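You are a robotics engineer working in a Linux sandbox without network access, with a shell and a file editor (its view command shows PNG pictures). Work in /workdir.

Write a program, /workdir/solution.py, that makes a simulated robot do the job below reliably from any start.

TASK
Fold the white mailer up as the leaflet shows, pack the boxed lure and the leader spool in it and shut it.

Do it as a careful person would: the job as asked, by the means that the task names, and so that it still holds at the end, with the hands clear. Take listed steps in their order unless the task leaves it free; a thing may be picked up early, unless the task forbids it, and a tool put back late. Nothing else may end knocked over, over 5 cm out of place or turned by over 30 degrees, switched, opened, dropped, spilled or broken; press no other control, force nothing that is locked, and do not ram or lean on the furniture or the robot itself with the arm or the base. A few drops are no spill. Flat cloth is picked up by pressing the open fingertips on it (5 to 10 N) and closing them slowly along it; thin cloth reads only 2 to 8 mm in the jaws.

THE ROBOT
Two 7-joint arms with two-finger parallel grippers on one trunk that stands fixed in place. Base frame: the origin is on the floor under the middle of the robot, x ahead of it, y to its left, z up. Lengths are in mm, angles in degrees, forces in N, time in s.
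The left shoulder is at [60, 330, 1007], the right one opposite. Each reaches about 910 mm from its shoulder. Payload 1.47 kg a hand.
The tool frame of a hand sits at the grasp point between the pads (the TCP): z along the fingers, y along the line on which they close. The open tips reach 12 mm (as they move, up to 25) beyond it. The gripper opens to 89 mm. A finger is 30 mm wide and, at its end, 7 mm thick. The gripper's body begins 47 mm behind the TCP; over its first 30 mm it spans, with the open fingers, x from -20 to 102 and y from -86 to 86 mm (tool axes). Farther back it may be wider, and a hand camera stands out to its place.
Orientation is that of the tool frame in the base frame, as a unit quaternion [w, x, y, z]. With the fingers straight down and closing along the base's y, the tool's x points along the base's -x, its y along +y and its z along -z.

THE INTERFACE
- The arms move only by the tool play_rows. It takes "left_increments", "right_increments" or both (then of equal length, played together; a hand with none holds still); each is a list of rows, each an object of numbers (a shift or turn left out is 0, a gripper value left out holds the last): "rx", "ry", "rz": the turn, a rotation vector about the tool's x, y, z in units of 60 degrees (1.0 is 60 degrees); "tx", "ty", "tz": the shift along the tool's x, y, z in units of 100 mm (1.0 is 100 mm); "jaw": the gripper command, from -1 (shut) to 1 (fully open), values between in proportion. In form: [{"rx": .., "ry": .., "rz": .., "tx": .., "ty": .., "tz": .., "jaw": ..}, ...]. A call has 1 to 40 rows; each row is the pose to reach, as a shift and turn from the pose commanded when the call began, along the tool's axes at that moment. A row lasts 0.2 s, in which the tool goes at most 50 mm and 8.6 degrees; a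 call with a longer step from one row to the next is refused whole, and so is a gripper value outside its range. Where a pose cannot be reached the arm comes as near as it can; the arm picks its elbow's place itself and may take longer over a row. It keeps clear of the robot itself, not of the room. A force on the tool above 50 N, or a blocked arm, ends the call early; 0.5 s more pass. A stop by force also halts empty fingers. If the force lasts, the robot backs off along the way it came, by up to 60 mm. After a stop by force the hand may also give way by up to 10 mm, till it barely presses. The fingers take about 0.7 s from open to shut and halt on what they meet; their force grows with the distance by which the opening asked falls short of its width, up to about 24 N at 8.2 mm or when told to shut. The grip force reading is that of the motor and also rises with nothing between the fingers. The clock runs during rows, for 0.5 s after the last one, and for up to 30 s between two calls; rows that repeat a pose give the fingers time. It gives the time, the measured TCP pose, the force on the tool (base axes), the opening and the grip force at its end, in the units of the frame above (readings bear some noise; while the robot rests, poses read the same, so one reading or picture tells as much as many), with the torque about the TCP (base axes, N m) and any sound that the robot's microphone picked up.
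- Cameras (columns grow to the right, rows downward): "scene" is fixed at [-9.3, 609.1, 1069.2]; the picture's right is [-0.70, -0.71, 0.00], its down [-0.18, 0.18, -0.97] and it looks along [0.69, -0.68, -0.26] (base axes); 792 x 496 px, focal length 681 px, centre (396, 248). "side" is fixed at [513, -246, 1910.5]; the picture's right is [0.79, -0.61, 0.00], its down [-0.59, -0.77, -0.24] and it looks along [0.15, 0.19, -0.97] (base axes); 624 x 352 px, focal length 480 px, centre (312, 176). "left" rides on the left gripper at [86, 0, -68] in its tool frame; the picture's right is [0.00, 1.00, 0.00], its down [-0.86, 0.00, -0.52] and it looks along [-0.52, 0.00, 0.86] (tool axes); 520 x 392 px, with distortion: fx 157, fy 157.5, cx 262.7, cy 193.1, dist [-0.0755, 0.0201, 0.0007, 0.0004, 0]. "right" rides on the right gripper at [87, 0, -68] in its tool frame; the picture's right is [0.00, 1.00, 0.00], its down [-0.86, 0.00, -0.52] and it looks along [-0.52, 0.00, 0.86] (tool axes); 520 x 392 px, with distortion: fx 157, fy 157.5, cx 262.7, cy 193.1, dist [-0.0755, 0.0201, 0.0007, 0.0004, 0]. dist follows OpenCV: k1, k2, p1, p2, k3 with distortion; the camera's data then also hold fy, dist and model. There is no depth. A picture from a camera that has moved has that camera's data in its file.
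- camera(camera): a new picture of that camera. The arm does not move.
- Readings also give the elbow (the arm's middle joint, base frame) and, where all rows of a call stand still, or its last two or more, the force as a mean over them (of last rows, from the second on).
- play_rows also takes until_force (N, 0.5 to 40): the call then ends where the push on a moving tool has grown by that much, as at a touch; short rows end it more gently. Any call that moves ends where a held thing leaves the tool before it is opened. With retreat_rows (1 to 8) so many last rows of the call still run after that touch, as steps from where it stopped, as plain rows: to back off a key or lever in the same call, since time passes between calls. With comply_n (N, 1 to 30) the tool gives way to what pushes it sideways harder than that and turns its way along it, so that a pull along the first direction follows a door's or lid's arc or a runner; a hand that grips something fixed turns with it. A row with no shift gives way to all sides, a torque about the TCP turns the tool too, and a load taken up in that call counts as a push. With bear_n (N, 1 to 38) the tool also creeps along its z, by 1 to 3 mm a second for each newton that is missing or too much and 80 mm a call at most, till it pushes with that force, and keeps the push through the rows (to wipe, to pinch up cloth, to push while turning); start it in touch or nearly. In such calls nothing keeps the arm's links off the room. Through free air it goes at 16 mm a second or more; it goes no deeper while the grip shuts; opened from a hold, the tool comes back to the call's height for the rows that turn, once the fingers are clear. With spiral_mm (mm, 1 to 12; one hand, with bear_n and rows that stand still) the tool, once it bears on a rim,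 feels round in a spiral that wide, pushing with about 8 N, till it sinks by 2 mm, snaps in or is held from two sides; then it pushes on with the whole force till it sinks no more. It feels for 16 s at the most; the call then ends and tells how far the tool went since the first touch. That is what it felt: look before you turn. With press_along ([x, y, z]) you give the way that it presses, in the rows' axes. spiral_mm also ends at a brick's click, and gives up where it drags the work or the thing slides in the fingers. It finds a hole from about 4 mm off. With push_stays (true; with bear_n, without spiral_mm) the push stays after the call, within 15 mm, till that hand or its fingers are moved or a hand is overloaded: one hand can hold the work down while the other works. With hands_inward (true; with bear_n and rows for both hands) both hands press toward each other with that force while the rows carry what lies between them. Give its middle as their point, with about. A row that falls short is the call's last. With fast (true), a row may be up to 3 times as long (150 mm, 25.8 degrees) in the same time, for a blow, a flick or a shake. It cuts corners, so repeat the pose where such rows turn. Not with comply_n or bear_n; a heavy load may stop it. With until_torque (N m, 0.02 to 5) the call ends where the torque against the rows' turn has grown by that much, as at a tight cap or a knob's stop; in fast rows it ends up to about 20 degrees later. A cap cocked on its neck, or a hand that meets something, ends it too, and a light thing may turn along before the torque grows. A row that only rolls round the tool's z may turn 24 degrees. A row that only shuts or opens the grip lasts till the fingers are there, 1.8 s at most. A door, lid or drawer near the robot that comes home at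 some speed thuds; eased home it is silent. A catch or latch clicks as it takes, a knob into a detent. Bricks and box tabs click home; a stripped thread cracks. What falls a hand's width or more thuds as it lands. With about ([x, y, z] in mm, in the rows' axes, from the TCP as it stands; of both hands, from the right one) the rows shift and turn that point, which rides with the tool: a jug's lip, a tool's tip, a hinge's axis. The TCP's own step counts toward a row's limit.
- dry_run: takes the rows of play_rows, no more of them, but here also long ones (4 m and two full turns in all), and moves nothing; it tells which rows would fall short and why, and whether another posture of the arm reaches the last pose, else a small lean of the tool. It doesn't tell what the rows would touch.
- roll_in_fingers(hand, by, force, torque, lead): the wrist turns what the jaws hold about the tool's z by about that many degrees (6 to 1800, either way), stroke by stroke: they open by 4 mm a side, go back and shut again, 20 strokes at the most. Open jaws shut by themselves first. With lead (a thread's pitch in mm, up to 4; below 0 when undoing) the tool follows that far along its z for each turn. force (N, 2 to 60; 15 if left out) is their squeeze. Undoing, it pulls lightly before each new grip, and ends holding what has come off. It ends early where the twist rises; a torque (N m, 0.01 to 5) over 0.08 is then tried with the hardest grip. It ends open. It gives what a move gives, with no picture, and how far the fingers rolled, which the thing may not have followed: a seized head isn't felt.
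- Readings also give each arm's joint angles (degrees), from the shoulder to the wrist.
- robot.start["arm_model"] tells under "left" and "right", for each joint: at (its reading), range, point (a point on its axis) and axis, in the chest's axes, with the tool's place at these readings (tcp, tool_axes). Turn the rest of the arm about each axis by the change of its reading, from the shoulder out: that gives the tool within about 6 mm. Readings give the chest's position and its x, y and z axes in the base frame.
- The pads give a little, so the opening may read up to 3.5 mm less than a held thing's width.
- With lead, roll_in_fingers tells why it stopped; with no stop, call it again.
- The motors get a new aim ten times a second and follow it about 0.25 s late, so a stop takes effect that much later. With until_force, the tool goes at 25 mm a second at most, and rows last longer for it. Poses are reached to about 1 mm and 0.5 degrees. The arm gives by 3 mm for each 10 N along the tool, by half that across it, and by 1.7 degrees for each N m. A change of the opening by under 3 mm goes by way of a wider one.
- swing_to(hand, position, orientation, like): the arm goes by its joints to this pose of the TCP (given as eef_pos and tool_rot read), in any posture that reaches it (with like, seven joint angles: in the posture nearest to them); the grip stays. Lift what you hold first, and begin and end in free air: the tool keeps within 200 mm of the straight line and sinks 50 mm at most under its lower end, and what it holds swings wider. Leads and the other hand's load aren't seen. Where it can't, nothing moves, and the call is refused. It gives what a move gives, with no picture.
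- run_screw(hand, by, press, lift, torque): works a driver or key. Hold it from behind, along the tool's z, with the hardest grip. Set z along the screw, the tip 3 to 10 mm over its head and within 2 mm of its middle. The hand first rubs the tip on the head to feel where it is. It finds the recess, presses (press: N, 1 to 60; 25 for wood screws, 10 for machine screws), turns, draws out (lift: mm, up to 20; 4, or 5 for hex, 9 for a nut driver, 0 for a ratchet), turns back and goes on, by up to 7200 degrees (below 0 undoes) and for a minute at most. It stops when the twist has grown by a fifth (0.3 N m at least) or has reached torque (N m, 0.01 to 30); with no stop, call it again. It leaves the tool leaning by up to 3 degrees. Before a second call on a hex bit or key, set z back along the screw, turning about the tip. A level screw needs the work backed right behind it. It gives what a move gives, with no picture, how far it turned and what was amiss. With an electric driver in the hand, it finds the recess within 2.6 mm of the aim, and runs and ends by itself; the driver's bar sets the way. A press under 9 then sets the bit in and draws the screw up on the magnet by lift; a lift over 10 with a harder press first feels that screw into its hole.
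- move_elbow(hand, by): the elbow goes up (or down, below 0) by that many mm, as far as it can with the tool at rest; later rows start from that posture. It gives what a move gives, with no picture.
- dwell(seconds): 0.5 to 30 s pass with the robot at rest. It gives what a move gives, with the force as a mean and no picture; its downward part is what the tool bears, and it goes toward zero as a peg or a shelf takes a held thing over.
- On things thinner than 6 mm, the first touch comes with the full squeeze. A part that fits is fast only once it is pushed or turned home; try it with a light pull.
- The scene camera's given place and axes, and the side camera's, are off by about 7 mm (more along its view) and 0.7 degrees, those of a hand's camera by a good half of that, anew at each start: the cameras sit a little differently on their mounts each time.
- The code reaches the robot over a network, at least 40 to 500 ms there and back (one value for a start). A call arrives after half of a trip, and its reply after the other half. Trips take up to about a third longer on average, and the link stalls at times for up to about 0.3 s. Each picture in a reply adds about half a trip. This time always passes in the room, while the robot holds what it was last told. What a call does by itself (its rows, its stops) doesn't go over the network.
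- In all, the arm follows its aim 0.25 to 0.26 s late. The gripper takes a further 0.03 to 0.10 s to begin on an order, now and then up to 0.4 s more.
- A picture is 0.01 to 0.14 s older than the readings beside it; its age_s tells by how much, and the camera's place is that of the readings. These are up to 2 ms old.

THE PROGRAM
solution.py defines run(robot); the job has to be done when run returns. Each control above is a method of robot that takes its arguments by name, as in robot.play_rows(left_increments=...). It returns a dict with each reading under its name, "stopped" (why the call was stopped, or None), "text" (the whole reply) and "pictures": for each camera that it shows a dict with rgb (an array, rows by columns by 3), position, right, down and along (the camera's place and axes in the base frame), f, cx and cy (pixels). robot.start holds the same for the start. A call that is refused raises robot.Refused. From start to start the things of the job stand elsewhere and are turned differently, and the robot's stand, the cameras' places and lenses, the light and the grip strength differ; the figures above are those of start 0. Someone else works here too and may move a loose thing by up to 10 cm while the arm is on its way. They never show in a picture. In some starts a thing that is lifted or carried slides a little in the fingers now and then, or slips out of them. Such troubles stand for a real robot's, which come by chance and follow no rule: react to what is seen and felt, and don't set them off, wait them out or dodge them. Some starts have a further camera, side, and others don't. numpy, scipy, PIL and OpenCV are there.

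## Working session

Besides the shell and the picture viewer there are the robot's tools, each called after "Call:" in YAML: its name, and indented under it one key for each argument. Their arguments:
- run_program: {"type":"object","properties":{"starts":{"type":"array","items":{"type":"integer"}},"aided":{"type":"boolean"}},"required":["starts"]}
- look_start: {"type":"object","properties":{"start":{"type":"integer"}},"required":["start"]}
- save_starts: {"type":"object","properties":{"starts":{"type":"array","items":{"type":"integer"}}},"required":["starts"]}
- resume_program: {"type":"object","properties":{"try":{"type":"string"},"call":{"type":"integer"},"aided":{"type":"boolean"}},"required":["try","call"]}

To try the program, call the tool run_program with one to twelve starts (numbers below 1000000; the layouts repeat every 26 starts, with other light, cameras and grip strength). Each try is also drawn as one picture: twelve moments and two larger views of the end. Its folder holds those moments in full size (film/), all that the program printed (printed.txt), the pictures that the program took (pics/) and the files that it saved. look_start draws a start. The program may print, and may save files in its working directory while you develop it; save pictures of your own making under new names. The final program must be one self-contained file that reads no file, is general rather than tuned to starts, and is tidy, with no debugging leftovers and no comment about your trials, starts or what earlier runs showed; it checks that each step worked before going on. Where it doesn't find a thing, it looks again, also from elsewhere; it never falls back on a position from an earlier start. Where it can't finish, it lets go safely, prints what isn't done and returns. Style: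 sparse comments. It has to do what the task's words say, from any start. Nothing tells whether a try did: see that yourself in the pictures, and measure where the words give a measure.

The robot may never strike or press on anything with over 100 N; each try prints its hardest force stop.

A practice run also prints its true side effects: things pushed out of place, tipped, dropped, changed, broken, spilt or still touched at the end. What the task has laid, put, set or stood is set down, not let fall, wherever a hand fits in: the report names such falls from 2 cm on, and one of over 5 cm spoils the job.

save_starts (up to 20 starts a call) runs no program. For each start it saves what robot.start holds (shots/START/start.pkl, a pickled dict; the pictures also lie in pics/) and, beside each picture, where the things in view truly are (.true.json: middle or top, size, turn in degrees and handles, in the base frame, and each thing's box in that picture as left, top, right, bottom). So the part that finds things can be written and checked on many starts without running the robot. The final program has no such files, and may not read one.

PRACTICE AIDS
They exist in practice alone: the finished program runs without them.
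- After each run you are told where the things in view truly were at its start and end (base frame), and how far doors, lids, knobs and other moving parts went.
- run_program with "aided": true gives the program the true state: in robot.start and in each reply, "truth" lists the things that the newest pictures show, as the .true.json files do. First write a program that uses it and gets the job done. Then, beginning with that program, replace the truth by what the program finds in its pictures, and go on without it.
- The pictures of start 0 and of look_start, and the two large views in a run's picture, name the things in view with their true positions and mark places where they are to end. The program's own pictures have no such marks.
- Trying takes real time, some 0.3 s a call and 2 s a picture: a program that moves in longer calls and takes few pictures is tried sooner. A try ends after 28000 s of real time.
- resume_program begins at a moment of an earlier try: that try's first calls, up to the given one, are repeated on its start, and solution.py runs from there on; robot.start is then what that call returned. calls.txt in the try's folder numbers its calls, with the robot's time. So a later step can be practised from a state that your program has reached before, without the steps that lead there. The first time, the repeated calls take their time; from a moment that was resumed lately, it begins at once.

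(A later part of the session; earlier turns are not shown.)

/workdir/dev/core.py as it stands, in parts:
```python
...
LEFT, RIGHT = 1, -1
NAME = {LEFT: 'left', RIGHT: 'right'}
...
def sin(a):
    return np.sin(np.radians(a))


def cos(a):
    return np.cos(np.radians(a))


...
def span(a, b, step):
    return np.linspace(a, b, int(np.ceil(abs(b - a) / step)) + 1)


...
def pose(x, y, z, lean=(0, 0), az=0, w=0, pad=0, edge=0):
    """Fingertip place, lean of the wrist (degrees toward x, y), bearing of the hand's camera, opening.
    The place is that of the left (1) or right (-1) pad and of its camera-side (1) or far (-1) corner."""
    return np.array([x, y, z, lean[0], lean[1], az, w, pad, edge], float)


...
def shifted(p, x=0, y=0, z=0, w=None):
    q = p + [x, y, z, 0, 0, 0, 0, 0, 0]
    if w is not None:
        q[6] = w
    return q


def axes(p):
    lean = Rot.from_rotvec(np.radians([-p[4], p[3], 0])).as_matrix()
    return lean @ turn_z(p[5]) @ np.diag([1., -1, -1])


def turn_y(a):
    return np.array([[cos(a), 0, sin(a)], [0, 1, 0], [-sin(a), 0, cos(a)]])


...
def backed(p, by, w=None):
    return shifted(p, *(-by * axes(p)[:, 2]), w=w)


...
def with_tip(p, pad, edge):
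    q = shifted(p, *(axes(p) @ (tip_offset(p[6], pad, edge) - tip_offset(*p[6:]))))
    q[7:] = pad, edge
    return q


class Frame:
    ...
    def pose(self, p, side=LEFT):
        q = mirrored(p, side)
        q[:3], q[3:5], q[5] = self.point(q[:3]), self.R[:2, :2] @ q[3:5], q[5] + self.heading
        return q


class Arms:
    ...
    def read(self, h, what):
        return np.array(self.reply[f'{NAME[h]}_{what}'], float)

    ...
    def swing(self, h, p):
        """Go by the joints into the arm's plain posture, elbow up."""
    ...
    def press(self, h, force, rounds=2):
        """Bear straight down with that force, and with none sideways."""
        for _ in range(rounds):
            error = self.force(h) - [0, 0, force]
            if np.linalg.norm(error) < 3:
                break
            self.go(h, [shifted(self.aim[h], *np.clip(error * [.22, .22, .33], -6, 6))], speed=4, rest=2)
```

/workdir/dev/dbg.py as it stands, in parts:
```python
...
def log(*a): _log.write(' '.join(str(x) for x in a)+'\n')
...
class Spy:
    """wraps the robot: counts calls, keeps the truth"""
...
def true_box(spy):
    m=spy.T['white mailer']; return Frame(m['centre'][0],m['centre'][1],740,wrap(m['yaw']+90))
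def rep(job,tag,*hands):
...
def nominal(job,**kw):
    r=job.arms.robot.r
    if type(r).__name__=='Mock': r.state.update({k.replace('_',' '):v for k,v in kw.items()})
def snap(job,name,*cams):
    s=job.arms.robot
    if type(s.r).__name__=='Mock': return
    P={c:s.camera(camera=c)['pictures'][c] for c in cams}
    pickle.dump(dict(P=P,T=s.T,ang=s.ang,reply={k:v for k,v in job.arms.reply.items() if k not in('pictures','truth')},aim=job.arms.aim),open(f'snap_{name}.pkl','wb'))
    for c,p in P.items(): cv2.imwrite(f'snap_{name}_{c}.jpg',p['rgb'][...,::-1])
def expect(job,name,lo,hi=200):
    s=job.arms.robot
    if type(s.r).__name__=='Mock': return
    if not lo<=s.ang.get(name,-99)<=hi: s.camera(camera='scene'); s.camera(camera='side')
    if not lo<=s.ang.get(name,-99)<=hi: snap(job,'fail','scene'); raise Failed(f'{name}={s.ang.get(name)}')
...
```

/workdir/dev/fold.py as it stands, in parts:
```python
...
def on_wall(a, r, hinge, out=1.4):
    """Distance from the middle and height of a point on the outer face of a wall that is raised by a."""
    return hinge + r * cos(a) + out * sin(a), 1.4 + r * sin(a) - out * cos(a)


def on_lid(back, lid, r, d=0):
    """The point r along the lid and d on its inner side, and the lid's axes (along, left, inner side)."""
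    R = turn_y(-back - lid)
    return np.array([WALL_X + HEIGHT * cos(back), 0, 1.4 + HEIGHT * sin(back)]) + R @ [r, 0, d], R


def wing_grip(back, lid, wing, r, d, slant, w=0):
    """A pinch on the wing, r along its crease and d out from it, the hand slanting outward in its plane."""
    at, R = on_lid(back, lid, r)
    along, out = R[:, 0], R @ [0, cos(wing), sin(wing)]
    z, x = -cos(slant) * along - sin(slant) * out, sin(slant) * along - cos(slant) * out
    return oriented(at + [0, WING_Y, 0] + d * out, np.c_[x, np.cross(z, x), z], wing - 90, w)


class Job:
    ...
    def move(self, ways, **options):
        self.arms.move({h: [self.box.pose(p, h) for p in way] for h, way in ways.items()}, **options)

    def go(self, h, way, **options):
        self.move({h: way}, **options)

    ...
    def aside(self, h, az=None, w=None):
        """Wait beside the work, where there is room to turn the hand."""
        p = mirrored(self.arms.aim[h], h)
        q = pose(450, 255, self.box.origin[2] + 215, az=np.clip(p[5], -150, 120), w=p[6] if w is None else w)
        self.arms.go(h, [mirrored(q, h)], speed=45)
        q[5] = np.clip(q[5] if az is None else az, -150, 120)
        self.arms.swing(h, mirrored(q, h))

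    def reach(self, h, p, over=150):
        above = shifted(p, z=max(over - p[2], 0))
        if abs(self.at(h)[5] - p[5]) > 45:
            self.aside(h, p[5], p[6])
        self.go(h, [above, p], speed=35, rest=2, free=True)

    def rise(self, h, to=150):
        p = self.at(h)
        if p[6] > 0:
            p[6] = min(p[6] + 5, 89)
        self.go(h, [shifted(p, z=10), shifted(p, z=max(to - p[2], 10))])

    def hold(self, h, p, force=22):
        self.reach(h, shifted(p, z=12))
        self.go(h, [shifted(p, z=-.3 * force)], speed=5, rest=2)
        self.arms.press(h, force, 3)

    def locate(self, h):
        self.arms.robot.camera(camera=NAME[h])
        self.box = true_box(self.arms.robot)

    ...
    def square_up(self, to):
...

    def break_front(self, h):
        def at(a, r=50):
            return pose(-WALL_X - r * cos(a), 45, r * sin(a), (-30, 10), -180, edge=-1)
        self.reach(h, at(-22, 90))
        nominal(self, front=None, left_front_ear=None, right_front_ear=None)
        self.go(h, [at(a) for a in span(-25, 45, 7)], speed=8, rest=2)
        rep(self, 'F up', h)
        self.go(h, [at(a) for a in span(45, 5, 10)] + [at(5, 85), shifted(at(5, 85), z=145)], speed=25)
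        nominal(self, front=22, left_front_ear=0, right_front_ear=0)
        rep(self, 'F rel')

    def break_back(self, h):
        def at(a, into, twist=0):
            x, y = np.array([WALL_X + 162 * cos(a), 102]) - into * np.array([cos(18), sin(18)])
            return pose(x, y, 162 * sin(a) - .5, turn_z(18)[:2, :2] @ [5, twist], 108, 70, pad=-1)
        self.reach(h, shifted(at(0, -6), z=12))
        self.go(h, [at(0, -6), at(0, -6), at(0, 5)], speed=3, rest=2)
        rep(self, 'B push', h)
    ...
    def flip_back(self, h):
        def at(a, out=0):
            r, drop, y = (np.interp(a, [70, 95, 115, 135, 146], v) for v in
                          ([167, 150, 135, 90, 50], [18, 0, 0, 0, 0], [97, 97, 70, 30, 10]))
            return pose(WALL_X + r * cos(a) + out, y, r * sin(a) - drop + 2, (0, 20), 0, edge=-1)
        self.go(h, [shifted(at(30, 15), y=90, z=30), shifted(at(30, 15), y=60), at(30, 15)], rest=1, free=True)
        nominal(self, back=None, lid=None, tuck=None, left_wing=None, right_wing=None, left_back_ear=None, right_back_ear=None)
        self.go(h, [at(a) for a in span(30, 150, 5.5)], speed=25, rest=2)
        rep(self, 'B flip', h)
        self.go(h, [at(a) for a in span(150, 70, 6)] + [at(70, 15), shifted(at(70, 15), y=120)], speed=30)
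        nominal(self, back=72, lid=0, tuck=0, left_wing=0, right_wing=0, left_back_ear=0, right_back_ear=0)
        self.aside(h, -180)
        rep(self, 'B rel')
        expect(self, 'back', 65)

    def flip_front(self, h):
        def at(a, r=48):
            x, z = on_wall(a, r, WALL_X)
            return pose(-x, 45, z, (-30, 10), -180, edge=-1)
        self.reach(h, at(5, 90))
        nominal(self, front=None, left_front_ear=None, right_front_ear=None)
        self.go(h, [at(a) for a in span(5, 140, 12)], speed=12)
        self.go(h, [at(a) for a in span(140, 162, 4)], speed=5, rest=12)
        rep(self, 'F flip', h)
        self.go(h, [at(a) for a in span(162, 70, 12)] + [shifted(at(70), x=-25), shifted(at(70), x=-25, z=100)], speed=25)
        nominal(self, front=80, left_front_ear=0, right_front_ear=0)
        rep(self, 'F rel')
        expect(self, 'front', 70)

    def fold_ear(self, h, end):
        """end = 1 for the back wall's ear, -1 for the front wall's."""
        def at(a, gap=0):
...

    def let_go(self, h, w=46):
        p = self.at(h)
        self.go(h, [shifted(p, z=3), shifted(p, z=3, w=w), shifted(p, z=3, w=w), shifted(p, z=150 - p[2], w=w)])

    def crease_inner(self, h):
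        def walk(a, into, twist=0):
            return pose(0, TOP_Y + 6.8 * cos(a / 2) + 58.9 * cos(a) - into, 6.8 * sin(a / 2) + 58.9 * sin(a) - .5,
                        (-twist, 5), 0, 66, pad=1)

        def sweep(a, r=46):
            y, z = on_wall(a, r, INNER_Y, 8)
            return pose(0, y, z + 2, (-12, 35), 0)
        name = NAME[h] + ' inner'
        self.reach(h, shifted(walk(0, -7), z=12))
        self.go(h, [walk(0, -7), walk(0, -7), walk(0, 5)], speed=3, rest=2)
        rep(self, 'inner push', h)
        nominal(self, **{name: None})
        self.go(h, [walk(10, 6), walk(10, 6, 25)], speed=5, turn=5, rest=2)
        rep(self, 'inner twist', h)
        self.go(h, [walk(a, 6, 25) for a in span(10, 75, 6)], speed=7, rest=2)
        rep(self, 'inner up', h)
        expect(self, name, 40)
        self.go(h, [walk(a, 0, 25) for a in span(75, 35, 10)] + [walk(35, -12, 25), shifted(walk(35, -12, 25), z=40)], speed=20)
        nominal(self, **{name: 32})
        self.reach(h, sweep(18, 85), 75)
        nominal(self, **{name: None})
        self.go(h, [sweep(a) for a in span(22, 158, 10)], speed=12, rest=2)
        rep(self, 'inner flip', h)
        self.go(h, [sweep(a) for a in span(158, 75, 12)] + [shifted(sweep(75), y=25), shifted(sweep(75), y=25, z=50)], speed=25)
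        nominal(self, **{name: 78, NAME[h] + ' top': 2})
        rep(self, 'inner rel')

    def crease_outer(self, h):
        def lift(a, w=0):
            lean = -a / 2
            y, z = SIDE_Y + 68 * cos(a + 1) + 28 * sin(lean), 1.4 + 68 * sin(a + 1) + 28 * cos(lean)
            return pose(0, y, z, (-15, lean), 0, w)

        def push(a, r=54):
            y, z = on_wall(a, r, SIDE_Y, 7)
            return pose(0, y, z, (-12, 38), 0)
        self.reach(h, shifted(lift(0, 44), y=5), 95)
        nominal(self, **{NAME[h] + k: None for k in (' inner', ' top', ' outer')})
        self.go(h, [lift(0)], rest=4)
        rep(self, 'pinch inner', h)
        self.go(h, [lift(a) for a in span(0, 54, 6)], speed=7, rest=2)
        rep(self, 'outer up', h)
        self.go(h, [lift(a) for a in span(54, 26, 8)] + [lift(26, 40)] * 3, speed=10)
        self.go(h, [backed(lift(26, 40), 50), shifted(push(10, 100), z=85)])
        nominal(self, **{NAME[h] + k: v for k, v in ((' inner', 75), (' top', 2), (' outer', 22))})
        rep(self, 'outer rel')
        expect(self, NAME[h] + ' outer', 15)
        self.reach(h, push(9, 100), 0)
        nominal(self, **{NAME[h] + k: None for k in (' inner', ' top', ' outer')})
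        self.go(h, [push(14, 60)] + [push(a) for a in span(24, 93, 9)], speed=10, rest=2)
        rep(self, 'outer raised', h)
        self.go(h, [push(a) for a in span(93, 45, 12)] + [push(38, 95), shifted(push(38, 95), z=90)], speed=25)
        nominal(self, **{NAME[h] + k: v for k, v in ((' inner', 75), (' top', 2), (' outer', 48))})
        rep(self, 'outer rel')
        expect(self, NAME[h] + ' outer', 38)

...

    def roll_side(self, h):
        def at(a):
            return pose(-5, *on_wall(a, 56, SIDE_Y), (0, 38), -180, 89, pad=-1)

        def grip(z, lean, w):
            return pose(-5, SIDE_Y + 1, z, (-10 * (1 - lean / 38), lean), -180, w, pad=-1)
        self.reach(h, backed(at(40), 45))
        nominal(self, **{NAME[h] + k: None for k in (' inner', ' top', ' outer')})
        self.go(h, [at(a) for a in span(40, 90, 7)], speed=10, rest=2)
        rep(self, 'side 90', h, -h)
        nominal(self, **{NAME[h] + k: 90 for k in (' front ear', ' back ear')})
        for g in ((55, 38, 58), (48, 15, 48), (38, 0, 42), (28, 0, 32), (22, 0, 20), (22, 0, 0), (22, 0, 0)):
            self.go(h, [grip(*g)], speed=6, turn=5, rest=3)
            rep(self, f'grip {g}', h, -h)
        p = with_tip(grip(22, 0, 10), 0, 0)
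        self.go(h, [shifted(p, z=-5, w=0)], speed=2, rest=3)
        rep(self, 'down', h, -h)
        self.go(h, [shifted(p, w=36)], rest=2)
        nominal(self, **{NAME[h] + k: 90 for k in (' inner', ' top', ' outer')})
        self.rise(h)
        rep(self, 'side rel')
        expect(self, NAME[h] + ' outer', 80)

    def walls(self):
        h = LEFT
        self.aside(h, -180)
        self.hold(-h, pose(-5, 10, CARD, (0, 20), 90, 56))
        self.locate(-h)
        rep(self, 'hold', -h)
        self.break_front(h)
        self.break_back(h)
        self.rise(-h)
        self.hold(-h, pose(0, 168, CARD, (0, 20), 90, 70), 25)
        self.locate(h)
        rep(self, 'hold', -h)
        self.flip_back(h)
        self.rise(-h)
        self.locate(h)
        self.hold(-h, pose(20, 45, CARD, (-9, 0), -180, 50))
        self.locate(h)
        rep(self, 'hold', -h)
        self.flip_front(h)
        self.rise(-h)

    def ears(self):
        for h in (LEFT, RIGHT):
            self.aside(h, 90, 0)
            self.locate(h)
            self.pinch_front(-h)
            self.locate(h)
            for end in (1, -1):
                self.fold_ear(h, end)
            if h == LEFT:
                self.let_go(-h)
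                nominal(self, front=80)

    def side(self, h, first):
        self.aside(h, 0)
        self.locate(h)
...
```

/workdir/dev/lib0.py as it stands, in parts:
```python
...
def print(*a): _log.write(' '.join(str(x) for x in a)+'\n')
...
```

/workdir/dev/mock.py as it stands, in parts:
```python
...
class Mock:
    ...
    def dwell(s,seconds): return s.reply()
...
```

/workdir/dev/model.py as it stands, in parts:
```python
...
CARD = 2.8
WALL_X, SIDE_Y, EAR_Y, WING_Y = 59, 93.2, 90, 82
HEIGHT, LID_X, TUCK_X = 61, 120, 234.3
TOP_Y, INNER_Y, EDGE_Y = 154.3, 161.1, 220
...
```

```bash
cd /workdir; ls pics | head -60; python3 -c "
import json;d=json.load(open('shots/0/pics/000_scene.true.json'))
t=d.get('things',d) if isinstance(d,dict) else d
for x in t[:6]: print(x)
"
```

```text
a.png
mock.png
{'name': 'white mailer', 'centre': [568.0, 0.0, 741.0], 'size': [186.0, 118.0, 3.0], 'yaw': -65.0, 'tilt': 0, 'foot_top_z': [740.0, 743.0], 'box': [344, 290, 473, 352]}
{'name': 'boxed lure', 'centre': [649.0, 284.0, 749.0], 'size': [110.0, 45.0, 18.0], 'yaw': 15.0, 'tilt': 0, 'foot_top_z': [740.0, 758.0], 'box': [136, 336, 237, 386]}
{'name': 'white mailer inside', 'top': [572.0, 2.0, 743.0], 'size': [142.0, 91.0], 'yaw': -65.0}
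{'name': 'leader spool', 'centre': [753.0, -236.0, 748.0], 'size': [54.0, 54.0, 17.0], 'yaw': 122.0, 'tilt': 0, 'foot_top_z': [740.0, 757.0], 'box': [413, 242, 444, 260]}
{'name': 'white mailer left inner wall', 'centre': [488.0, 174.0, 741.0], 'handles': [[479.0, 194.0, 741.0]], 'moves': 'turns', 'axis': [0.91, 0.42, 0.0], 'pivot': [500.0, 146.0, 741.0], 'now': 0.0, 'shut_open': [90.0, 0.0], 'box': [299, 360, 414, 401]}
{'name': 'white mailer left wall top', 'centre': [502.0, 143.0, 741.0], 'moves': 'turns', 'axis': [0.91, 0.42, 0.0], 'pivot': [503.0, 140.0, 741.0], 'now': 0.0, 'shut_open': [90.0, 0.0], 'box': [321, 358, 416, 376]}
```

```bash
cd /workdir; sed -n '/^12[3-9] /p;/^13[0-9] /p;/^15[6-9] /p;/^16[0-3] /p' runs/026_start16/elbow.txt | cut -d'|' -f2 | awk 'NR%2==0'; python3 - <<'E'
import pickle,numpy as np
s=pickle.load(open('/workdir/shots/0/start.pkl','rb')); m=s['arm_model']['left']
p=np.array(m['point']); print(np.round(p)); print(m['tcp']); print(np.round(np.linalg.norm(np.diff(np.vstack([p,m['tcp']]),axis=0),axis=1)))
E
```

```text
 e[  48 -358 1304] t[ 444 -250  951] j[  30  -14  -18  134   -5   59 -142]
 e[ 194 -269 1267] t[ 498 -188  763] j[  27   18  -10  131   15   28 -173]
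 e[ 115 -253 1289] t[ 491 -140  824] j[  81   10  -54  148    0    2 -148]
 e[  84 -422 1287] t[ 489 -187  912] j[  77  -21  -60  145  -51   27 -121]
 e[ 181 -286 1274] t[ 493 -272  791] j[ 33  16 -35 133  51  46  50]
 e[ 169 -284 1280] t[ 496 -224  803] j[ 36  14 -31 132  50  43  57]
 e[  63 -407 1292] t[ 445 -250  953] j[  62  -20  -46  133  -16   62 -132]
 e[ 159 -221 1267] t[ 498 -162  796] j[  61   20  -40  127   21   38 -172]
 e[ 208 -571 1100] t[ 487 -105  831] j[ 111  -68 -107  140  -32   15 -154]
 e[ 223 -474 1206] t[488 -82 826] j[ 125  -43 -109  138  -32   13 -137]
 e[ 221 -338 1255] t[486 -71 802] j[ 163  -25 -129  126  -45   36 -108]
[[ 60. 330.   0.]
 [ 60. 330.   0.]
 [-27. 397. 272.]
 [ 19. 380. 291.]
 [342. 243. 290.]
 [342. 243. 290.]
 [412. 212. 193.]]
[411.6, 211.6, 43.1]
[  0. 293.  53. 351.   0. 123. 150.]
```

```bash
cd /workdir/dev; cp fold.py fold_v2.py; cp shut.py shut_v2.py; python3 - <<'E'
import re
s=open('fold.py').read()
def sub(name,new):
    global s
    m=re.search(r'    def %s\(.*?(?=\n    def |\Z)'%name,s,re.S); s=s[:m.start()]+new.strip('\n')+'\n'+s[m.end():]
sub('break_front','''
    def break_front(self, h):
        def at(a, into, twist=0):
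            return pose(-WALL_X - HEIGHT * cos(a) + into, 48, HEIGHT * sin(a) - .5, (-5, twist), 90, 66, pad=-1)
        self.reach(h, shifted(at(0, -7), z=12))
        self.go(h, [at(0, -7), at(0, -7), at(0, 5)], speed=3, rest=2)
        rep(self, 'F push', h)
        nominal(self, front=None, left_front_ear=None, right_front_ear=None)
        self.go(h, [at(10, 6), at(10, 6, 28)], speed=5, turn=5, rest=2)
        rep(self, 'F twist', h)
        self.go(h, [at(a, 6, 28) for a in span(10, 52, 6)], speed=7, rest=2)
        rep(self, 'F up', h)
        expect(self, 'front', 30)
        self.go(h, [at(a, 0, 28) for a in span(52, 25, 10)] + [at(25, -12, 28), shifted(at(25, -12, 28), z=100)], speed=20)
        nominal(self, front=22, left_front_ear=0, right_front_ear=0)
        rep(self, 'F rel')
''')
sub('flip_front','''
    def flip_front(self, h):
        def at(a, r=48):
            x, z = on_wall(a, r, WALL_X, 8)
            return pose(-x, 45, z + 4, (np.interp(a, [0, 90], [-20, 0]), 35), 90)
        self.reach(h, at(12, 90))
        nominal(self, front=None, left_front_ear=None, right_front_ear=None)
        self.go(h, [at(a) for a in span(15, 140, 12)], speed=12)
        for a in (150, 158, 166):
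            self.go(h, [at(a)], speed=4, rest=3)
            rep(self, f'F flip {a}', h)
        self.go(h, [at(a) for a in span(162, 70, 12)] + [shifted(at(70), x=-25), shifted(at(70), x=-25, z=100)], speed=25)
        nominal(self, front=80, left_front_ear=0, right_front_ear=0)
        rep(self, 'F rel')
        expect(self, 'front', 70)
''')
s=s.replace("(-twist, 5), 0, 66, pad=1)","(-twist, 5), 0, 66, pad=1)").replace("span(22, 158, 10)], speed=12, rest=2)","span(22, 172, 10)], speed=12, rest=2)").replace("span(158, 75, 12)]","span(172, 85, 12)]").replace("sweep(75)","sweep(85)").replace("name: 78, NAME[h] + ' top': 2","name: 86, NAME[h] + ' top': 2").replace("(' inner', 75)","(' inner', 84)")
s=s.replace("return pose(0, y, z + 2, (-12, 35), 0)","return pose(-5, y, z + 1, (-5, 20), 0)")
s=s.replace("return pose(0, y, z, (-15, lean), 0, w)","return pose(-22, y, z, (-22, lean), 0, w)").replace("return pose(0, y, z, (-12, 38), 0)","return pose(-15, y, z, (-10, 35), 0)")
sub('roll_side','''
    def roll_side(self, h):
        def at(a):
            y, z = on_wall(a, 68, SIDE_Y)
            return pose(-5, y - 12 * sin(22), z - 12 * cos(22), (0, 22), -180, 89, pad=-1)

        def grip(z, lean, w):
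            return pose(-5, SIDE_Y + 1, z, (-10 * (1 - lean / 22), lean), -180, w, pad=-1)
        self.reach(h, shifted(at(40), y=10))
        nominal(self, **{NAME[h] + k: None for k in (' inner', ' top', ' outer')})
        self.go(h, [at(a) for a in span(40, 88, 7)], speed=10, rest=2)
        rep(self, 'side 90', h, -h)
        nominal(self, **{NAME[h] + k: 90 for k in (' front ear', ' back ear')})
        for g in ((58, 22, 55), (48, 10, 48), (38, 0, 42), (28, 0, 32), (22, 0, 20), (22, 0, 0), (22, 0, 0)):
            self.go(h, [grip(*g)], speed=6, turn=5, rest=3)
            rep(self, f'grip {g}', h, -h)
        p = with_tip(grip(22, 0, 10), 0, 0)
        self.go(h, [shifted(p, z=-5, w=0)], speed=2, rest=3)
        rep(self, 'down', h, -h)
        self.go(h, [shifted(p, w=36)], rest=2)
        nominal(self, **{NAME[h] + k: 90 for k in (' inner', ' top', ' outer')})
        self.rise(h)
        rep(self, 'side rel')
        expect(self, NAME[h] + ' outer', 80)
''')
s=s.replace("        self.aside(h, -180)\n        self.hold(-h, pose(-5, 10","        self.aside(h, 90)\n        self.hold(-h, pose(-5, 10").replace("        self.aside(h, -180)\n        rep(self, 'B rel')","        self.aside(h, 90)\n        rep(self, 'B rel')").replace("pose(20, 45, CARD, (-9, 0), -180, 50)","pose(20, 45, CARD, (-5, 0), -180, 50)")
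s=s.replace('''    def let_go(''','''    def draw_box(self, h, to):
        """The hand that pinches a wall slides the box to another place."""
        p = self.at(h)
        self.go(h, [shifted(p, z=2)], speed=4)
        self.box = to
        nominal(self, box=to)
        self.go(h, [shifted(p, z=2), p], speed=15, rest=2)

    def let_go(''')
s=s.replace('''            if h == LEFT:
                self.let_go(-h)
                nominal(self, front=80)
''','''            if h == LEFT:
                self.let_go(-h)
                nominal(self, front=80)
        self.aside(RIGHT, 0)
        self.draw_box(LEFT, Frame(600, 10, self.box.origin[2], 0))
''')
open('fold.py','w').write(s)
E
cat > shut.py <<'E'

    def break_tuck(self, h):
        def at(a, gap=0):
            crease, R = on_lid(89, 0, TUCK_X - LID_X)
            return pose(*(crease + R @ turn_y(-a) @ [40, 0, -9 - gap] + [0, 30, 0]), (0, 20), 90)
        self.reach(h, at(-6, 18), 270)
        nominal(self, tuck=None)
        self.go(h, [at(a) for a in span(-6, 62, 8)], speed=10, rest=2)
        rep(self, 'T broken', h, -h)
        self.go(h, [at(a) for a in span(62, 20, 10)] + [at(15, 15), shifted(at(15, 15), y=130, z=20)], speed=25)
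        nominal(self, tuck=24)
        rep(self, 'T rel')

    def wings_in(self, h):
        def grip(wing, lid=0, w=0):
            slant = np.interp(wing, [0, 95], [42, 22])
            return shifted(wing_grip(89, lid, wing, 72, 34, slant, w), z=-3 * (w == 0))

        def push(wing, lid=0, gap=0):
            at, R = on_lid(89, lid, 72)
            normal = R @ [0, sin(wing), -cos(wing)]
            clear = np.abs(normal @ axes(pose(0, 0, 0, (0, 30), 90))[:, :2]) @ [15, 6.5] + 1.4 + gap
            return pose(*(at + [0, WING_Y, 0] + 34 * R @ [0, cos(wing), sin(wing)] + clear * normal), (0, 30), 90)
        self.aside(h, -90, 50)
        self.aside(-h, 90, 0)
        self.locate(h)
        self.reach(h, backed(grip(0, 0, 50), 45))
        nominal(self, **{NAME[h] + ' wing': None})
        self.go(h, [grip(0, 0, 50), shifted(grip(0), z=3)], speed=15, rest=3)
        self.go(h, [grip(0)], rest=2)
        rep(self, 'pinch W', h)
        self.break_tuck(-h)
        self.reach(-h, push(0, 0, 22), 230)
        nominal(self, **{NAME[-h] + ' wing': None})
        self.go(-h, [push(a) for a in span(0, 96, 8)], speed=10, rest=2)
        rep(self, 'wing pushed', h, -h)
        self.go(h, [grip(a) for a in span(0, 95, 5)], rest=2)
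        rep(self, 'wing rolled', h, -h)
        nominal(self, lid=None, tuck=None)
        for a, b in ((0, 16), (16, 32), (32, 46)):
            self.move({h: [grip(95, k) for k in span(a, b, 2)], -h: [push(96, min(k, 32)) for k in span(a, b, 2)]}, rest=2)
            rep(self, f'lid {b}', h, -h)
        nominal(self, lid=45, tuck=24, **{NAME[-h] + ' wing': 90})
        self.go(-h, [push(96, 32, 40)])
        self.go(h, [grip(91, 46)])
        self.steady(-h)
        p = grip(91, 46, 16)
        self.go(h, [p] * 3 + [backed(p, 70), shifted(backed(p, 70), y=60, z=40)], speed=25)
        nominal(self, **{NAME[h] + ' wing': 90})
        rep(self, 'wings rel', -h)

    def steady(self, h):
        """Bear on the top of a side wall."""
        p = pose(-8, 102, HEIGHT + CARD - .5, (0, 6), 90, 40)
        self.go(h, [shifted(p, y=20, z=30), shifted(p, z=8)], speed=20, rest=2, free=True)
        self.go(h, [shifted(p, z=-2.5)], speed=4, rest=2)
        self.arms.press(h, 9)
        rep(self, 'steady', h)

    def shut(self, h):
        def on_tuck(lid, tuck, gap=0, lean=-18, w=89):
            crease, R = on_lid(89, lid, TUCK_X - LID_X)
            return pose(*(crease + R @ turn_y(-tuck) @ [38, 0, -1.4 - gap] + [0, 25, 0]), (lean, 0), 90, w, pad=-1)

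        def across(lid, tuck):
            p = on_tuck(lid, tuck)
            x, _, z = on_lid(89, lid, 50, -1.4)[0] - p[:3]
            return on_tuck(lid, tuck, 0, -np.degrees(np.arctan2(z, x)), np.hypot(x, z))

        def on_top(lid, r):
            return pose(*(on_lid(89, lid, r, -1.4)[0] + [0, 25, 0]), (0, 0), 90, 89, pad=1)
        self.aside(h, 90, 89)
        self.locate(h)
        rep(self, 'before shut')
        self.reach(h, on_tuck(44, 20, 22), 220)
        nominal(self, lid=None, tuck=None, left_wing=None, right_wing=None)
        for a, b in ((20, 50), (50, 80), (80, 112)):
            self.go(h, [on_tuck(np.interp(k, [20, 80], [44, 50]), k) for k in span(a, b, 7)], speed=7, rest=2)
            rep(self, f'tuck {b}', h, -h)
        self.go(h, [across(52, 112)], speed=7, rest=2)
        rep(self, 'across', h, -h)
        for a, b in ((52, 62), (62, 69)):
            self.go(h, [across(k, 112) for k in span(a, b, 2)], speed=5, rest=2)
            rep(self, f'lid {b}', h, -h)
        self.go(h, [on_top(69, 55)], speed=7, rest=2)
        rep(self, 'tuck rel', h)
        self.go(h, [on_top(a, 55 + (a - 69)) for a in span(69, 93, 3)], speed=4, rest=2)
        rep(self, 'lid 93', h, -h)
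        self.arms.press(h, 12)
        rep(self, 'lid pressed', h)
        self.rise(-h)
        self.rise(h)
        rep(self, 'lid rel')
        self.aside(h)
        for _ in range(3):
            self.arms.reply = self.arms.robot.dwell(seconds=5)
            rep(self, 'end')
E
cat > r1.py <<'E'

def run(robot):
    job=Job(Spy(robot)); job.box=true_box(job.arms.robot)
    try:
        for h in NAME: job.arms.swing(h,pose(450,255*h,980,az=-25*h))
        job.square_up(Frame(510,10,740,0))
        job.walls(); snap(job,'walls','scene')
        job.ears(); snap(job,'ears','scene')
        job.side(RIGHT,True); job.side(LEFT,False)
        job.aside(LEFT); job.aside(RIGHT); snap(job,'sides','scene','left','right'); job.locate(LEFT)
        job.wings_in(LEFT); job.shut(LEFT)
    except Failed as e: log('FAILED',e)
E
./mk fold.py shut.py r1.py; time python3 mock.py "(510,10,740,0)"
```

```text
F twist: l.sing=10
B push: l.stretch=36
hold: r.link-table=11
B flip: r.link-table=11
B rel: r.link-table=11
F flip 150: l.sing=11 HANDS=16
F flip 158: HANDS=13
F flip 166: HANDS=12
F rel: HANDS=12
pinch F: r.cam-F=2
inner twist: r.sing=0
inner up: r.sing=0
inner flip: r.sing=2 r.cam-rw=1 r.tip-rbe=3
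inner rel: r.tip-rbe=3 r.cam-rw=1
pinch inner: r.sing=11
outer up: r.sing=11
hold B: l.stretch=42
side 90: r.j7=-13 r.tip-rfe=0
grip (58, 22, 55): r.j7=-7 r.tip-rfe=3
grip (48, 10, 48): r.j7=-2 r.tip-rfe=3
grip (38, 0, 42): r.tip-rfe=2
grip (28, 0, 32): r.tip-rfe=2
grip (22, 0, 20): r.link-rfe=1
grip (22, 0, 0): r.link-rfe=0 r.tip-rfe=1
grip (22, 0, 0): r.link-rfe=0 r.tip-rfe=1
down: r.link-rfe=-1 r.tip-rfe=-1
side rel: r.link-rfe=1
inner twist: l.sing=1
inner up: l.sing=0
inner flip: l.sing=0 l.cam-lw=1
inner rel: l.cam-lw=1
pinch inner: l.sing=9
outer up: l.sing=10
outer raised: l.cam-lw=0
outer rel: l.cam-lw=0
side 90: l.j7=-15 HANDS=21
grip (58, 22, 55): l.j7=-9 HANDS=27
grip (48, 10, 48): l.j7=-4
grip (38, 0, 42): l.tip-lbe=2
grip (28, 0, 32): l.tip-lbe=2
grip (22, 0, 0): l.tip-lbe=1
grip (22, 0, 0): l.tip-lbe=1
down: l.tip-lbe=-1
T broken: r.stretch=36
steady: r.tip-ro=0 r.tip-ri=-1 r.tip-rfe=-0 r.back-T=5 r.tip-rbe=2
wings rel: r.back-T=5 r.tip-rfe=-0 r.tip-rbe=2 r.tip-ro=0 r.tip-ri=-1
before shut: r.back-T=5 r.tip-rfe=-0 r.tip-rbe=2 r.tip-ro=0 r.tip-ri=-1 l.sing=11
tuck 50: r.back-T=5 r.tip-rfe=-0 r.tip-rbe=2 r.tip-ro=0 r.tip-ri=-1
tuck 80: r.tip-rfe=-0 r.tip-rbe=2 r.tip-ro=0 r.tip-ri=-1
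tuck 112: r.tip-rfe=-0 r.tip-rbe=2 r.tip-ro=0 r.tip-ri=-1
across: r.tip-rfe=-0 r.tip-rbe=2 r.tip-ro=0 r.tip-ri=-1
lid 62: r.tip-rfe=-0 r.tip-rbe=2 r.tip-ro=0 r.tip-ri=-1
lid 69: r.tip-rfe=-0 r.tip-rbe=2 r.tip-ro=0 r.tip-ri=-1
tuck rel: r.tip-rfe=-0 r.tip-rbe=2 r.tip-ro=0 r.tip-ri=-1 HANDS=29 l.tip-F=1
lid 93: r.tip-rfe=-0 r.tip-rbe=2 r.tip-ro=0 r.tip-ri=-1 HANDS=29
lid pressed: r.tip-rfe=-0 r.tip-rbe=2 r.tip-ro=0 r.tip-ri=-1 HANDS=29
lid rel: r.tip-ro=2 r.tip-ri=3 HANDS=29
rows 1935
real	0m41.777s
user	0m40.211s
sys	0m1.166s
```

```bash
cd /workdir/dev; python3 - <<'E'
s=open('fold.py').read()
def r(a,b):
    global s
    assert a in s,a; s=s.replace(a,b)
r("(-twist, 5), 0, 66, pad=1)","(twist, 10), 0, 46, pad=1)")
r("return pose(0, TOP_Y + 6.8","return pose(-10, TOP_Y + 6.8")
r("return pose(-5, y, z + 1, (-5, 20), 0)","return pose(-15, y, z + 1, (np.interp(a, [60, 140], [0, -15]), 32), 0)")
r("return pose(-22, y, z, (-22, lean), 0, w)","return pose(-25, y, z, (-10 - a / 4, lean), 0, w)")
r("return pose(-15, y, z, (-10, 35), 0)","return pose(-20, y, z, (-18, 38), 0)")
r("return pose(-x, 45, z + 4,","return pose(-x, 55, z + 4,")
open('fold.py','w').write(s)
E
sed -i 's/Frame(510,10,740,0)/Frame(505,10,740,0)/' r1.py; ./mk fold.py shut.py r1.py; python3 mock.py "(505,10,740,0)" | grep -v 'tip-r\|tip-l.e=[12]'
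```

```text
F twist: l.sing=9
B push: l.stretch=42
hold: r.link-table=11
B flip: r.link-table=11
B rel: r.link-table=11
F flip 150: HANDS=22
F flip 158: HANDS=20
F flip 166: HANDS=19
F rel: HANDS=19
pinch F: r.cam-F=2
inner up: r.cam-rw=2
hold B: l.stretch=42
grip (22, 0, 20): r.link-rfe=1
side rel: r.link-rfe=1
inner up: l.body-lw=1
inner flip: l.body-lw=2
pinch inner: l.cam-lw=5
outer up: l.cam-lw=4
side 90: l.j7=-15 HANDS=21
grip (58, 22, 55): l.j7=-9 HANDS=27
grip (48, 10, 48): l.j7=-4
down: l.tip-lbe=-1
T broken: r.stretch=36
rows 1939
```

```bash
cd /workdir/dev; sed -i 's/span(10, 75, 6)\], speed=7/span(10, 63, 6)], speed=7/; s/for a in span(75, 35, 10)\]/for a in span(63, 32, 10)]/; s/walk(35, -12, 25)/walk(32, -12, 25)/g; s/{name: 32}/{name: 28}/; s/sweep(18, 85)/sweep(14, 88)/; s/span(22, 172, 10)/span(18, 172, 10)/' fold.py; ./mk fold.py shut.py r1.py; python3 mock.py "(505,10,740,0)" | grep inner
```

```text
inner up: l.body-lw=1
inner flip: l.body-lw=2
pinch inner: l.cam-lw=5
```

Call:
run_program:
  starts: [23,13,20,16]
  aided: true

```text
start 23: the program ran to its end; ended at 63 s after 34 calls; force stops 0; side effects: mailer is still touched; picture: runs/027_start23/film.png
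truly, at the start (base frame, mm): white mailer middle [572.0, 48.0, 741.0], turned -94.0 degrees; boxed lure middle [781.0, 262.0, 749.0], turned 99.0 degrees; white mailer inside top [576.0, 47.0, 743.0], turned -94.0 degrees; leader spool middle [652.0, -338.0, 748.0], turned 86.0 degrees; white mailer right inner wall middle [557.0, -143.0, 741.0], turned to 0.0 degrees (shut 90.0, open 0.0); white mailer right wall top middle [559.0, -110.0, 741.0], turned to 0.0 degrees (shut 90.0, open 0.0); white mailer right outer wall middle [562.0, -76.0, 741.0], turned to -0.0 degrees (shut 90.0, open 0.0); white mailer right back ear middle [651.0, -75.0, 741.0], turned to 0.0 degrees (shut 90.0, open 0.0); white mailer right front ear middle [475.0, -61.0, 741.0], turned to -0.0 degrees (shut 90.0, open 0.0); white mailer right lid wing middle [741.0, -70.0, 741.0], turned to 0.0 degrees (shut 90.0, open 0.0); white mailer back wall middle [661.0, 41.0, 741.0], turned to -0.0 degrees (shut 90.0, open 0.0); white mailer front wall middle [483.0, 55.0, 741.0], turned to 0.0 degrees (shut 90.0, open 0.0); white mailer lid middle [749.0, 34.0, 741.0], turned to -0.0 degrees (shut 90.0, open 0.0)
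truly, at the end (base frame, mm): white mailer middle [509.0, 17.0, 741.0], turned -92.0 degrees; boxed lure middle [781.0, 262.0, 749.0], turned 99.0 degrees; white mailer inside top [513.0, 17.0, 743.0], turned -92.0 degrees; leader spool middle [652.0, -338.0, 748.0], turned 86.0 degrees; white mailer front wall middle [420.0, 20.0, 741.0], turned to 0.0 degrees (shut 90.0, open 0.0); white mailer left front ear middle [425.0, 136.0, 742.0], turned to 0.1 degrees (shut 90.0, open 0.0); white mailer back wall middle [598.0, 14.0, 741.0], turned to 0.0 degrees (shut 90.0, open 0.0); white mailer right outer wall middle [504.0, -107.0, 741.0], turned to 0.0 degrees (shut 90.0, open 0.0); white mailer right front ear middle [417.0, -96.0, 742.0], turned to 0.1 degrees (shut 90.0, open 0.0); white mailer right back ear middle [593.0, -102.0, 742.0], turned to 0.0 degrees (shut 90.0, open 0.0); white mailer left outer wall middle [513.0, 141.0, 741.0], turned to 0.0 degrees (shut 90.0, open 0.0); white mailer right wall top middle [503.0, -141.0, 742.0], turned to 0.3 degrees (shut 90.0, open 0.0); white mailer left back ear middle [601.0, 130.0, 742.0], turned to 0.0 degrees (shut 90.0, open 0.0); white mailer left wall top middle [514.0, 174.0, 742.0], turned to 0.0 degrees (shut 90.0, open 0.0); white mailer right inner wall middle [502.0, -174.0, 742.0], turned to 0.0 degrees (shut 90.0, open 0.0); white mailer lid middle [686.0, 10.0, 742.0], turned to -0.0 degrees (shut 90.0, open 0.0)
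truly, parts that move: white mailer right inner wall turns from 90 (shut) to 0 (open) degrees: 0 at the start, 0 to 0 on the way, 0 at the end; white mailer right wall top turns from 90 (shut) to 0 (open) degrees: 0 at the start, 0 to 0.3 on the way, 0.3 at the end; white mailer right outer wall turns from 90 (shut) to 0 (open) degrees: -0 at the start, -0 to -0 on the way, 0 at the end; white mailer right back ear turns from 90 (shut) to 0 (open) degrees: 0 at the start, 0 to 0.2 on the way, 0 at the end; white mailer right front ear turns from 90 (shut) to 0 (open) degrees: -0 at the start, -0 to 0.1 on the way, 0.1 at the end; white mailer right lid wing turns from 90 (shut) to 0 (open) degrees: 0 at the start, 0 to 0 on the way, 0 at the end; white mailer back wall turns from 90 (shut) to 0 (open) degrees: -0 at the start, -0 to 0.1 on the way, 0 at the end; white mailer front wall turns from 90 (shut) to 0 (open) degrees: 0 at the start, -0.3 to 0.1 on the way, 0 at the end

start 13: the program ran to its end; ended at 48 s after 27 calls; force stops 0; side effects: none; picture: runs/027_start13/film.png
truly, at the start (base frame, mm): white mailer middle [567.0, 23.0, 741.0], turned -93.0 degrees; boxed lure middle [791.0, 298.0, 749.0], turned -120.0 degrees; white mailer inside top [571.0, 23.0, 743.0], turned -93.0 degrees; leader spool middle [745.0, -188.0, 748.0], turned -41.0 degrees
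truly, at the end (base frame, mm): white mailer middle [508.0, 15.0, 742.0], turned -93.0 degrees; boxed lure middle [791.0, 298.0, 749.0], turned -120.0 degrees; white mailer inside top [512.0, 15.0, 743.0], turned -93.0 degrees; leader spool middle [745.0, -188.0, 748.0], turned -41.0 degrees; white mailer right back ear middle [590.0, -105.0, 742.0], turned to 0.0 degrees (shut 90.0, open 0.0); white mailer left front ear middle [427.0, 136.0, 741.0], turned to 0.0 degrees (shut 90.0, open 0.0); white mailer right wall top middle [500.0, -142.0, 742.0], turned to 0.1 degrees (shut 90.0, open 0.0); white mailer right inner wall middle [498.0, -176.0, 742.0], turned to 0.0 degrees (shut 90.0, open 0.0); white mailer right outer wall middle [502.0, -108.0, 742.0], turned to -0.0 degrees (shut 90.0, open 0.0); white mailer left wall top middle [517.0, 173.0, 742.0], turned to 0.0 degrees (shut 90.0, open 0.0); white mailer left outer wall middle [515.0, 139.0, 742.0], turned to -0.0 degrees (shut 90.0, open 0.0); white mailer right lid wing middle [681.0, -99.0, 742.0], turned to 0.0 degrees (shut 90.0, open 0.0); white mailer left inner wall middle [519.0, 206.0, 742.0], turned to -0.0 degrees (shut 90.0, open 0.0); white mailer front wall middle [419.0, 20.0, 741.0], turned to -0.5 degrees (shut 90.0, open 0.0); white mailer back wall middle [598.0, 10.0, 742.0], turned to -0.0 degrees (shut 90.0, open 0.0); white mailer right front ear middle [414.0, -96.0, 741.0], turned to 0.0 degrees (shut 90.0, open 0.0)
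truly, parts that move: white mailer left front ear turns from 90 (shut) to 0 (open) degrees: -0 at the start, -0.1 to -0 on the way, 0 at the end; white mailer left inner wall turns from 90 (shut) to 0 (open) degrees: 0 at the start, 0 to 0 on the way, -0 at the end; white mailer left wall top turns from 90 (shut) to 0 (open) degrees: 0 at the start, 0 to 0 on the way, 0 at the end; white mailer left outer wall turns from 90 (shut) to 0 (open) degrees: -0 at the start, -0 to -0 on the way, -0 at the end; white mailer front wall turns from 90 (shut) to 0 (open) degrees: 0 at the start, -0.5 to 0 on the way, -0.5 at the end; white mailer left back ear turns from 90 (shut) to 0 (open) degrees: 0 at the start, 0 to 0.1 on the way, 0.1 at the end; white mailer back wall turns from 90 (shut) to 0 (open) degrees: -0 at the start, -0 to -0 on the way, -0 at the end; white mailer left lid wing turns from 90 (shut) to 0 (open) degrees: 0 at the start, 0 to 0 on the way, 0 at the end

start 20: the program ran to its end; ended at 23 s after 8 calls; force stops 0; side effects: none; picture: runs/027_start20/film.png
truly, at the start (base frame, mm): white mailer middle [611.0, -12.0, 741.0], turned 61.0 degrees; boxed lure middle [760.0, 393.0, 749.0], turned -82.0 degrees; white mailer inside top [608.0, -10.0, 743.0], turned 61.0 degrees; leader spool middle [702.0, -333.0, 748.0], turned 72.0 degrees
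truly, at the end (base frame, mm): white mailer middle [557.0, -71.0, 742.0], turned 7.0 degrees; boxed lure middle [760.0, 393.0, 749.0], turned -82.0 degrees; white mailer inside top [556.0, -67.0, 743.0], turned 7.0 degrees; leader spool middle [702.0, -333.0, 748.0], turned 72.0 degrees; white mailer left front ear middle [452.0, -173.0, 742.0], turned to 0.0 degrees (shut 90.0, open 0.0); white mailer left wall top middle [400.0, -90.0, 741.0], turned to -0.0 degrees (shut 90.0, open 0.0); white mailer left inner wall middle [367.0, -94.0, 741.0], turned to -0.2 degrees (shut 90.0, open 0.0); white mailer left outer wall middle [434.0, -86.0, 742.0], turned to -0.2 degrees (shut 90.0, open 0.0); white mailer right back ear middle [661.0, 31.0, 742.0], turned to 0.2 degrees (shut 90.0, open 0.0); white mailer front wall middle [567.0, -160.0, 742.0], turned to 0.1 degrees (shut 90.0, open 0.0); white mailer left back ear middle [431.0, 2.0, 742.0], turned to 0.0 degrees (shut 90.0, open 0.0); white mailer right wall top middle [713.0, -52.0, 742.0], turned to 0.1 degrees (shut 90.0, open 0.0); white mailer right inner wall middle [746.0, -48.0, 742.0], turned to 0.0 degrees (shut 90.0, open 0.0); white mailer right outer wall middle [680.0, -56.0, 742.0], turned to 0.1 degrees (shut 90.0, open 0.0); white mailer right lid wing middle [639.0, 119.0, 742.0], turned to 0.3 degrees (shut 90.0, open 0.0); white mailer back wall middle [546.0, 18.0, 742.0], turned to 0.0 degrees (shut 90.0, open 0.0)
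truly, parts that move: white mailer right lid wing turns from 90 (shut) to 0 (open) degrees: 0 at the start, 0 to 0.3 on the way, 0.3 at the end; white mailer tuck flap turns from 90 (shut) to 0 (open) degrees: -0 at the start, -0 to -0 on the way, -0 at the end; white mailer lid turns from 90 (shut) to 0 (open) degrees: -0 at the start, -0 to 0.3 on the way, 0.3 at the end; white mailer right back ear turns from 90 (shut) to 0 (open) degrees: 0 at the start, 0 to 0.2 on the way, 0.2 at the end; white mailer back wall turns from 90 (shut) to 0 (open) degrees: -0 at the start, -0.3 to -0 on the way, 0 at the end; white mailer right wall top turns from 90 (shut) to 0 (open) degrees: 0 at the start, 0 to 0.1 on the way, 0.1 at the end; white mailer right outer wall turns from 90 (shut) to 0 (open) degrees: -0 at the start, -0 to 0.1 on the way, 0.1 at the end; white mailer left lid wing turns from 90 (shut) to 0 (open) degrees: 0 at the start, 0 to 0 on the way, 0 at the end

start 16: the program ran to its end; ended at 64 s after 29 calls; force stops 0; side effects: mailer is still touched; picture: runs/027_start16/film.png
truly, at the start (base frame, mm): white mailer middle [580.0, -58.0, 741.0], turned -114.0 degrees; boxed lure middle [816.0, 292.0, 749.0], turned -82.0 degrees; white mailer inside top [584.0, -60.0, 743.0], turned -114.0 degrees; leader spool middle [720.0, -406.0, 748.0], turned 177.0 degrees
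truly, at the end (base frame, mm): white mailer middle [505.0, 11.0, 741.0], turned -90.0 degrees; boxed lure middle [816.0, 292.0, 749.0], turned -82.0 degrees; white mailer inside top [509.0, 11.0, 743.0], turned -90.0 degrees; leader spool middle [720.0, -406.0, 748.0], turned 177.0 degrees; white mailer front wall middle [416.0, 11.0, 741.0], turned to -0.0 degrees (shut 90.0, open 0.0); white mailer left front ear middle [417.0, 127.0, 742.0], turned to 0.1 degrees (shut 90.0, open 0.0); white mailer back wall middle [595.0, 11.0, 741.0], turned to 0.0 degrees (shut 90.0, open 0.0); white mailer right outer wall middle [505.0, -113.0, 742.0], turned to 0.1 degrees (shut 90.0, open 0.0); white mailer right front ear middle [417.0, -105.0, 742.0], turned to 0.1 degrees (shut 90.0, open 0.0); white mailer right back ear middle [593.0, -106.0, 742.0], turned to 0.2 degrees (shut 90.0, open 0.0); white mailer right wall top middle [505.0, -147.0, 742.0], turned to 1.1 degrees (shut 90.0, open 0.0); white mailer left outer wall middle [505.0, 135.0, 742.0], turned to 0.0 degrees (shut 90.0, open 0.0); white mailer left back ear middle [594.0, 127.0, 742.0], turned to 0.0 degrees (shut 90.0, open 0.0); white mailer left wall top middle [505.0, 169.0, 742.0], turned to 0.0 degrees (shut 90.0, open 0.0); white mailer right inner wall middle [505.0, -180.0, 742.0], turned to -0.0 degrees (shut 90.0, open 0.0); white mailer lid middle [683.0, 10.0, 742.0], turned to 0.0 degrees (shut 90.0, open 0.0)
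truly, parts that move: white mailer left front ear turns from 90 (shut) to 0 (open) degrees: -0 at the start, -0 to 0.1 on the way, 0.1 at the end; white mailer left inner wall turns from 90 (shut) to 0 (open) degrees: 0 at the start, 0 to 0 on the way, 0 at the end; white mailer left wall top turns from 90 (shut) to 0 (open) degrees: 0 at the start, 0 to 0 on the way, 0 at the end; white mailer left outer wall turns from 90 (shut) to 0 (open) degrees: -0 at the start, -0 to -0 on the way, 0 at the end; white mailer front wall turns from 90 (shut) to 0 (open) degrees: 0 at the start, -0.3 to 1.3 on the way, -0 at the end; white mailer left back ear turns from 90 (shut) to 0 (open) degrees: 0 at the start, 0 to 0 on the way, 0 at the end; white mailer right inner wall turns from 90 (shut) to 0 (open) degrees: 0 at the start, 0 to 0 on the way, -0 at the end; white mailer right wall top turns from 90 (shut) to 0 (open) degrees: 0 at the start, 0 to 1.1 on the way, 1.1 at the end
```

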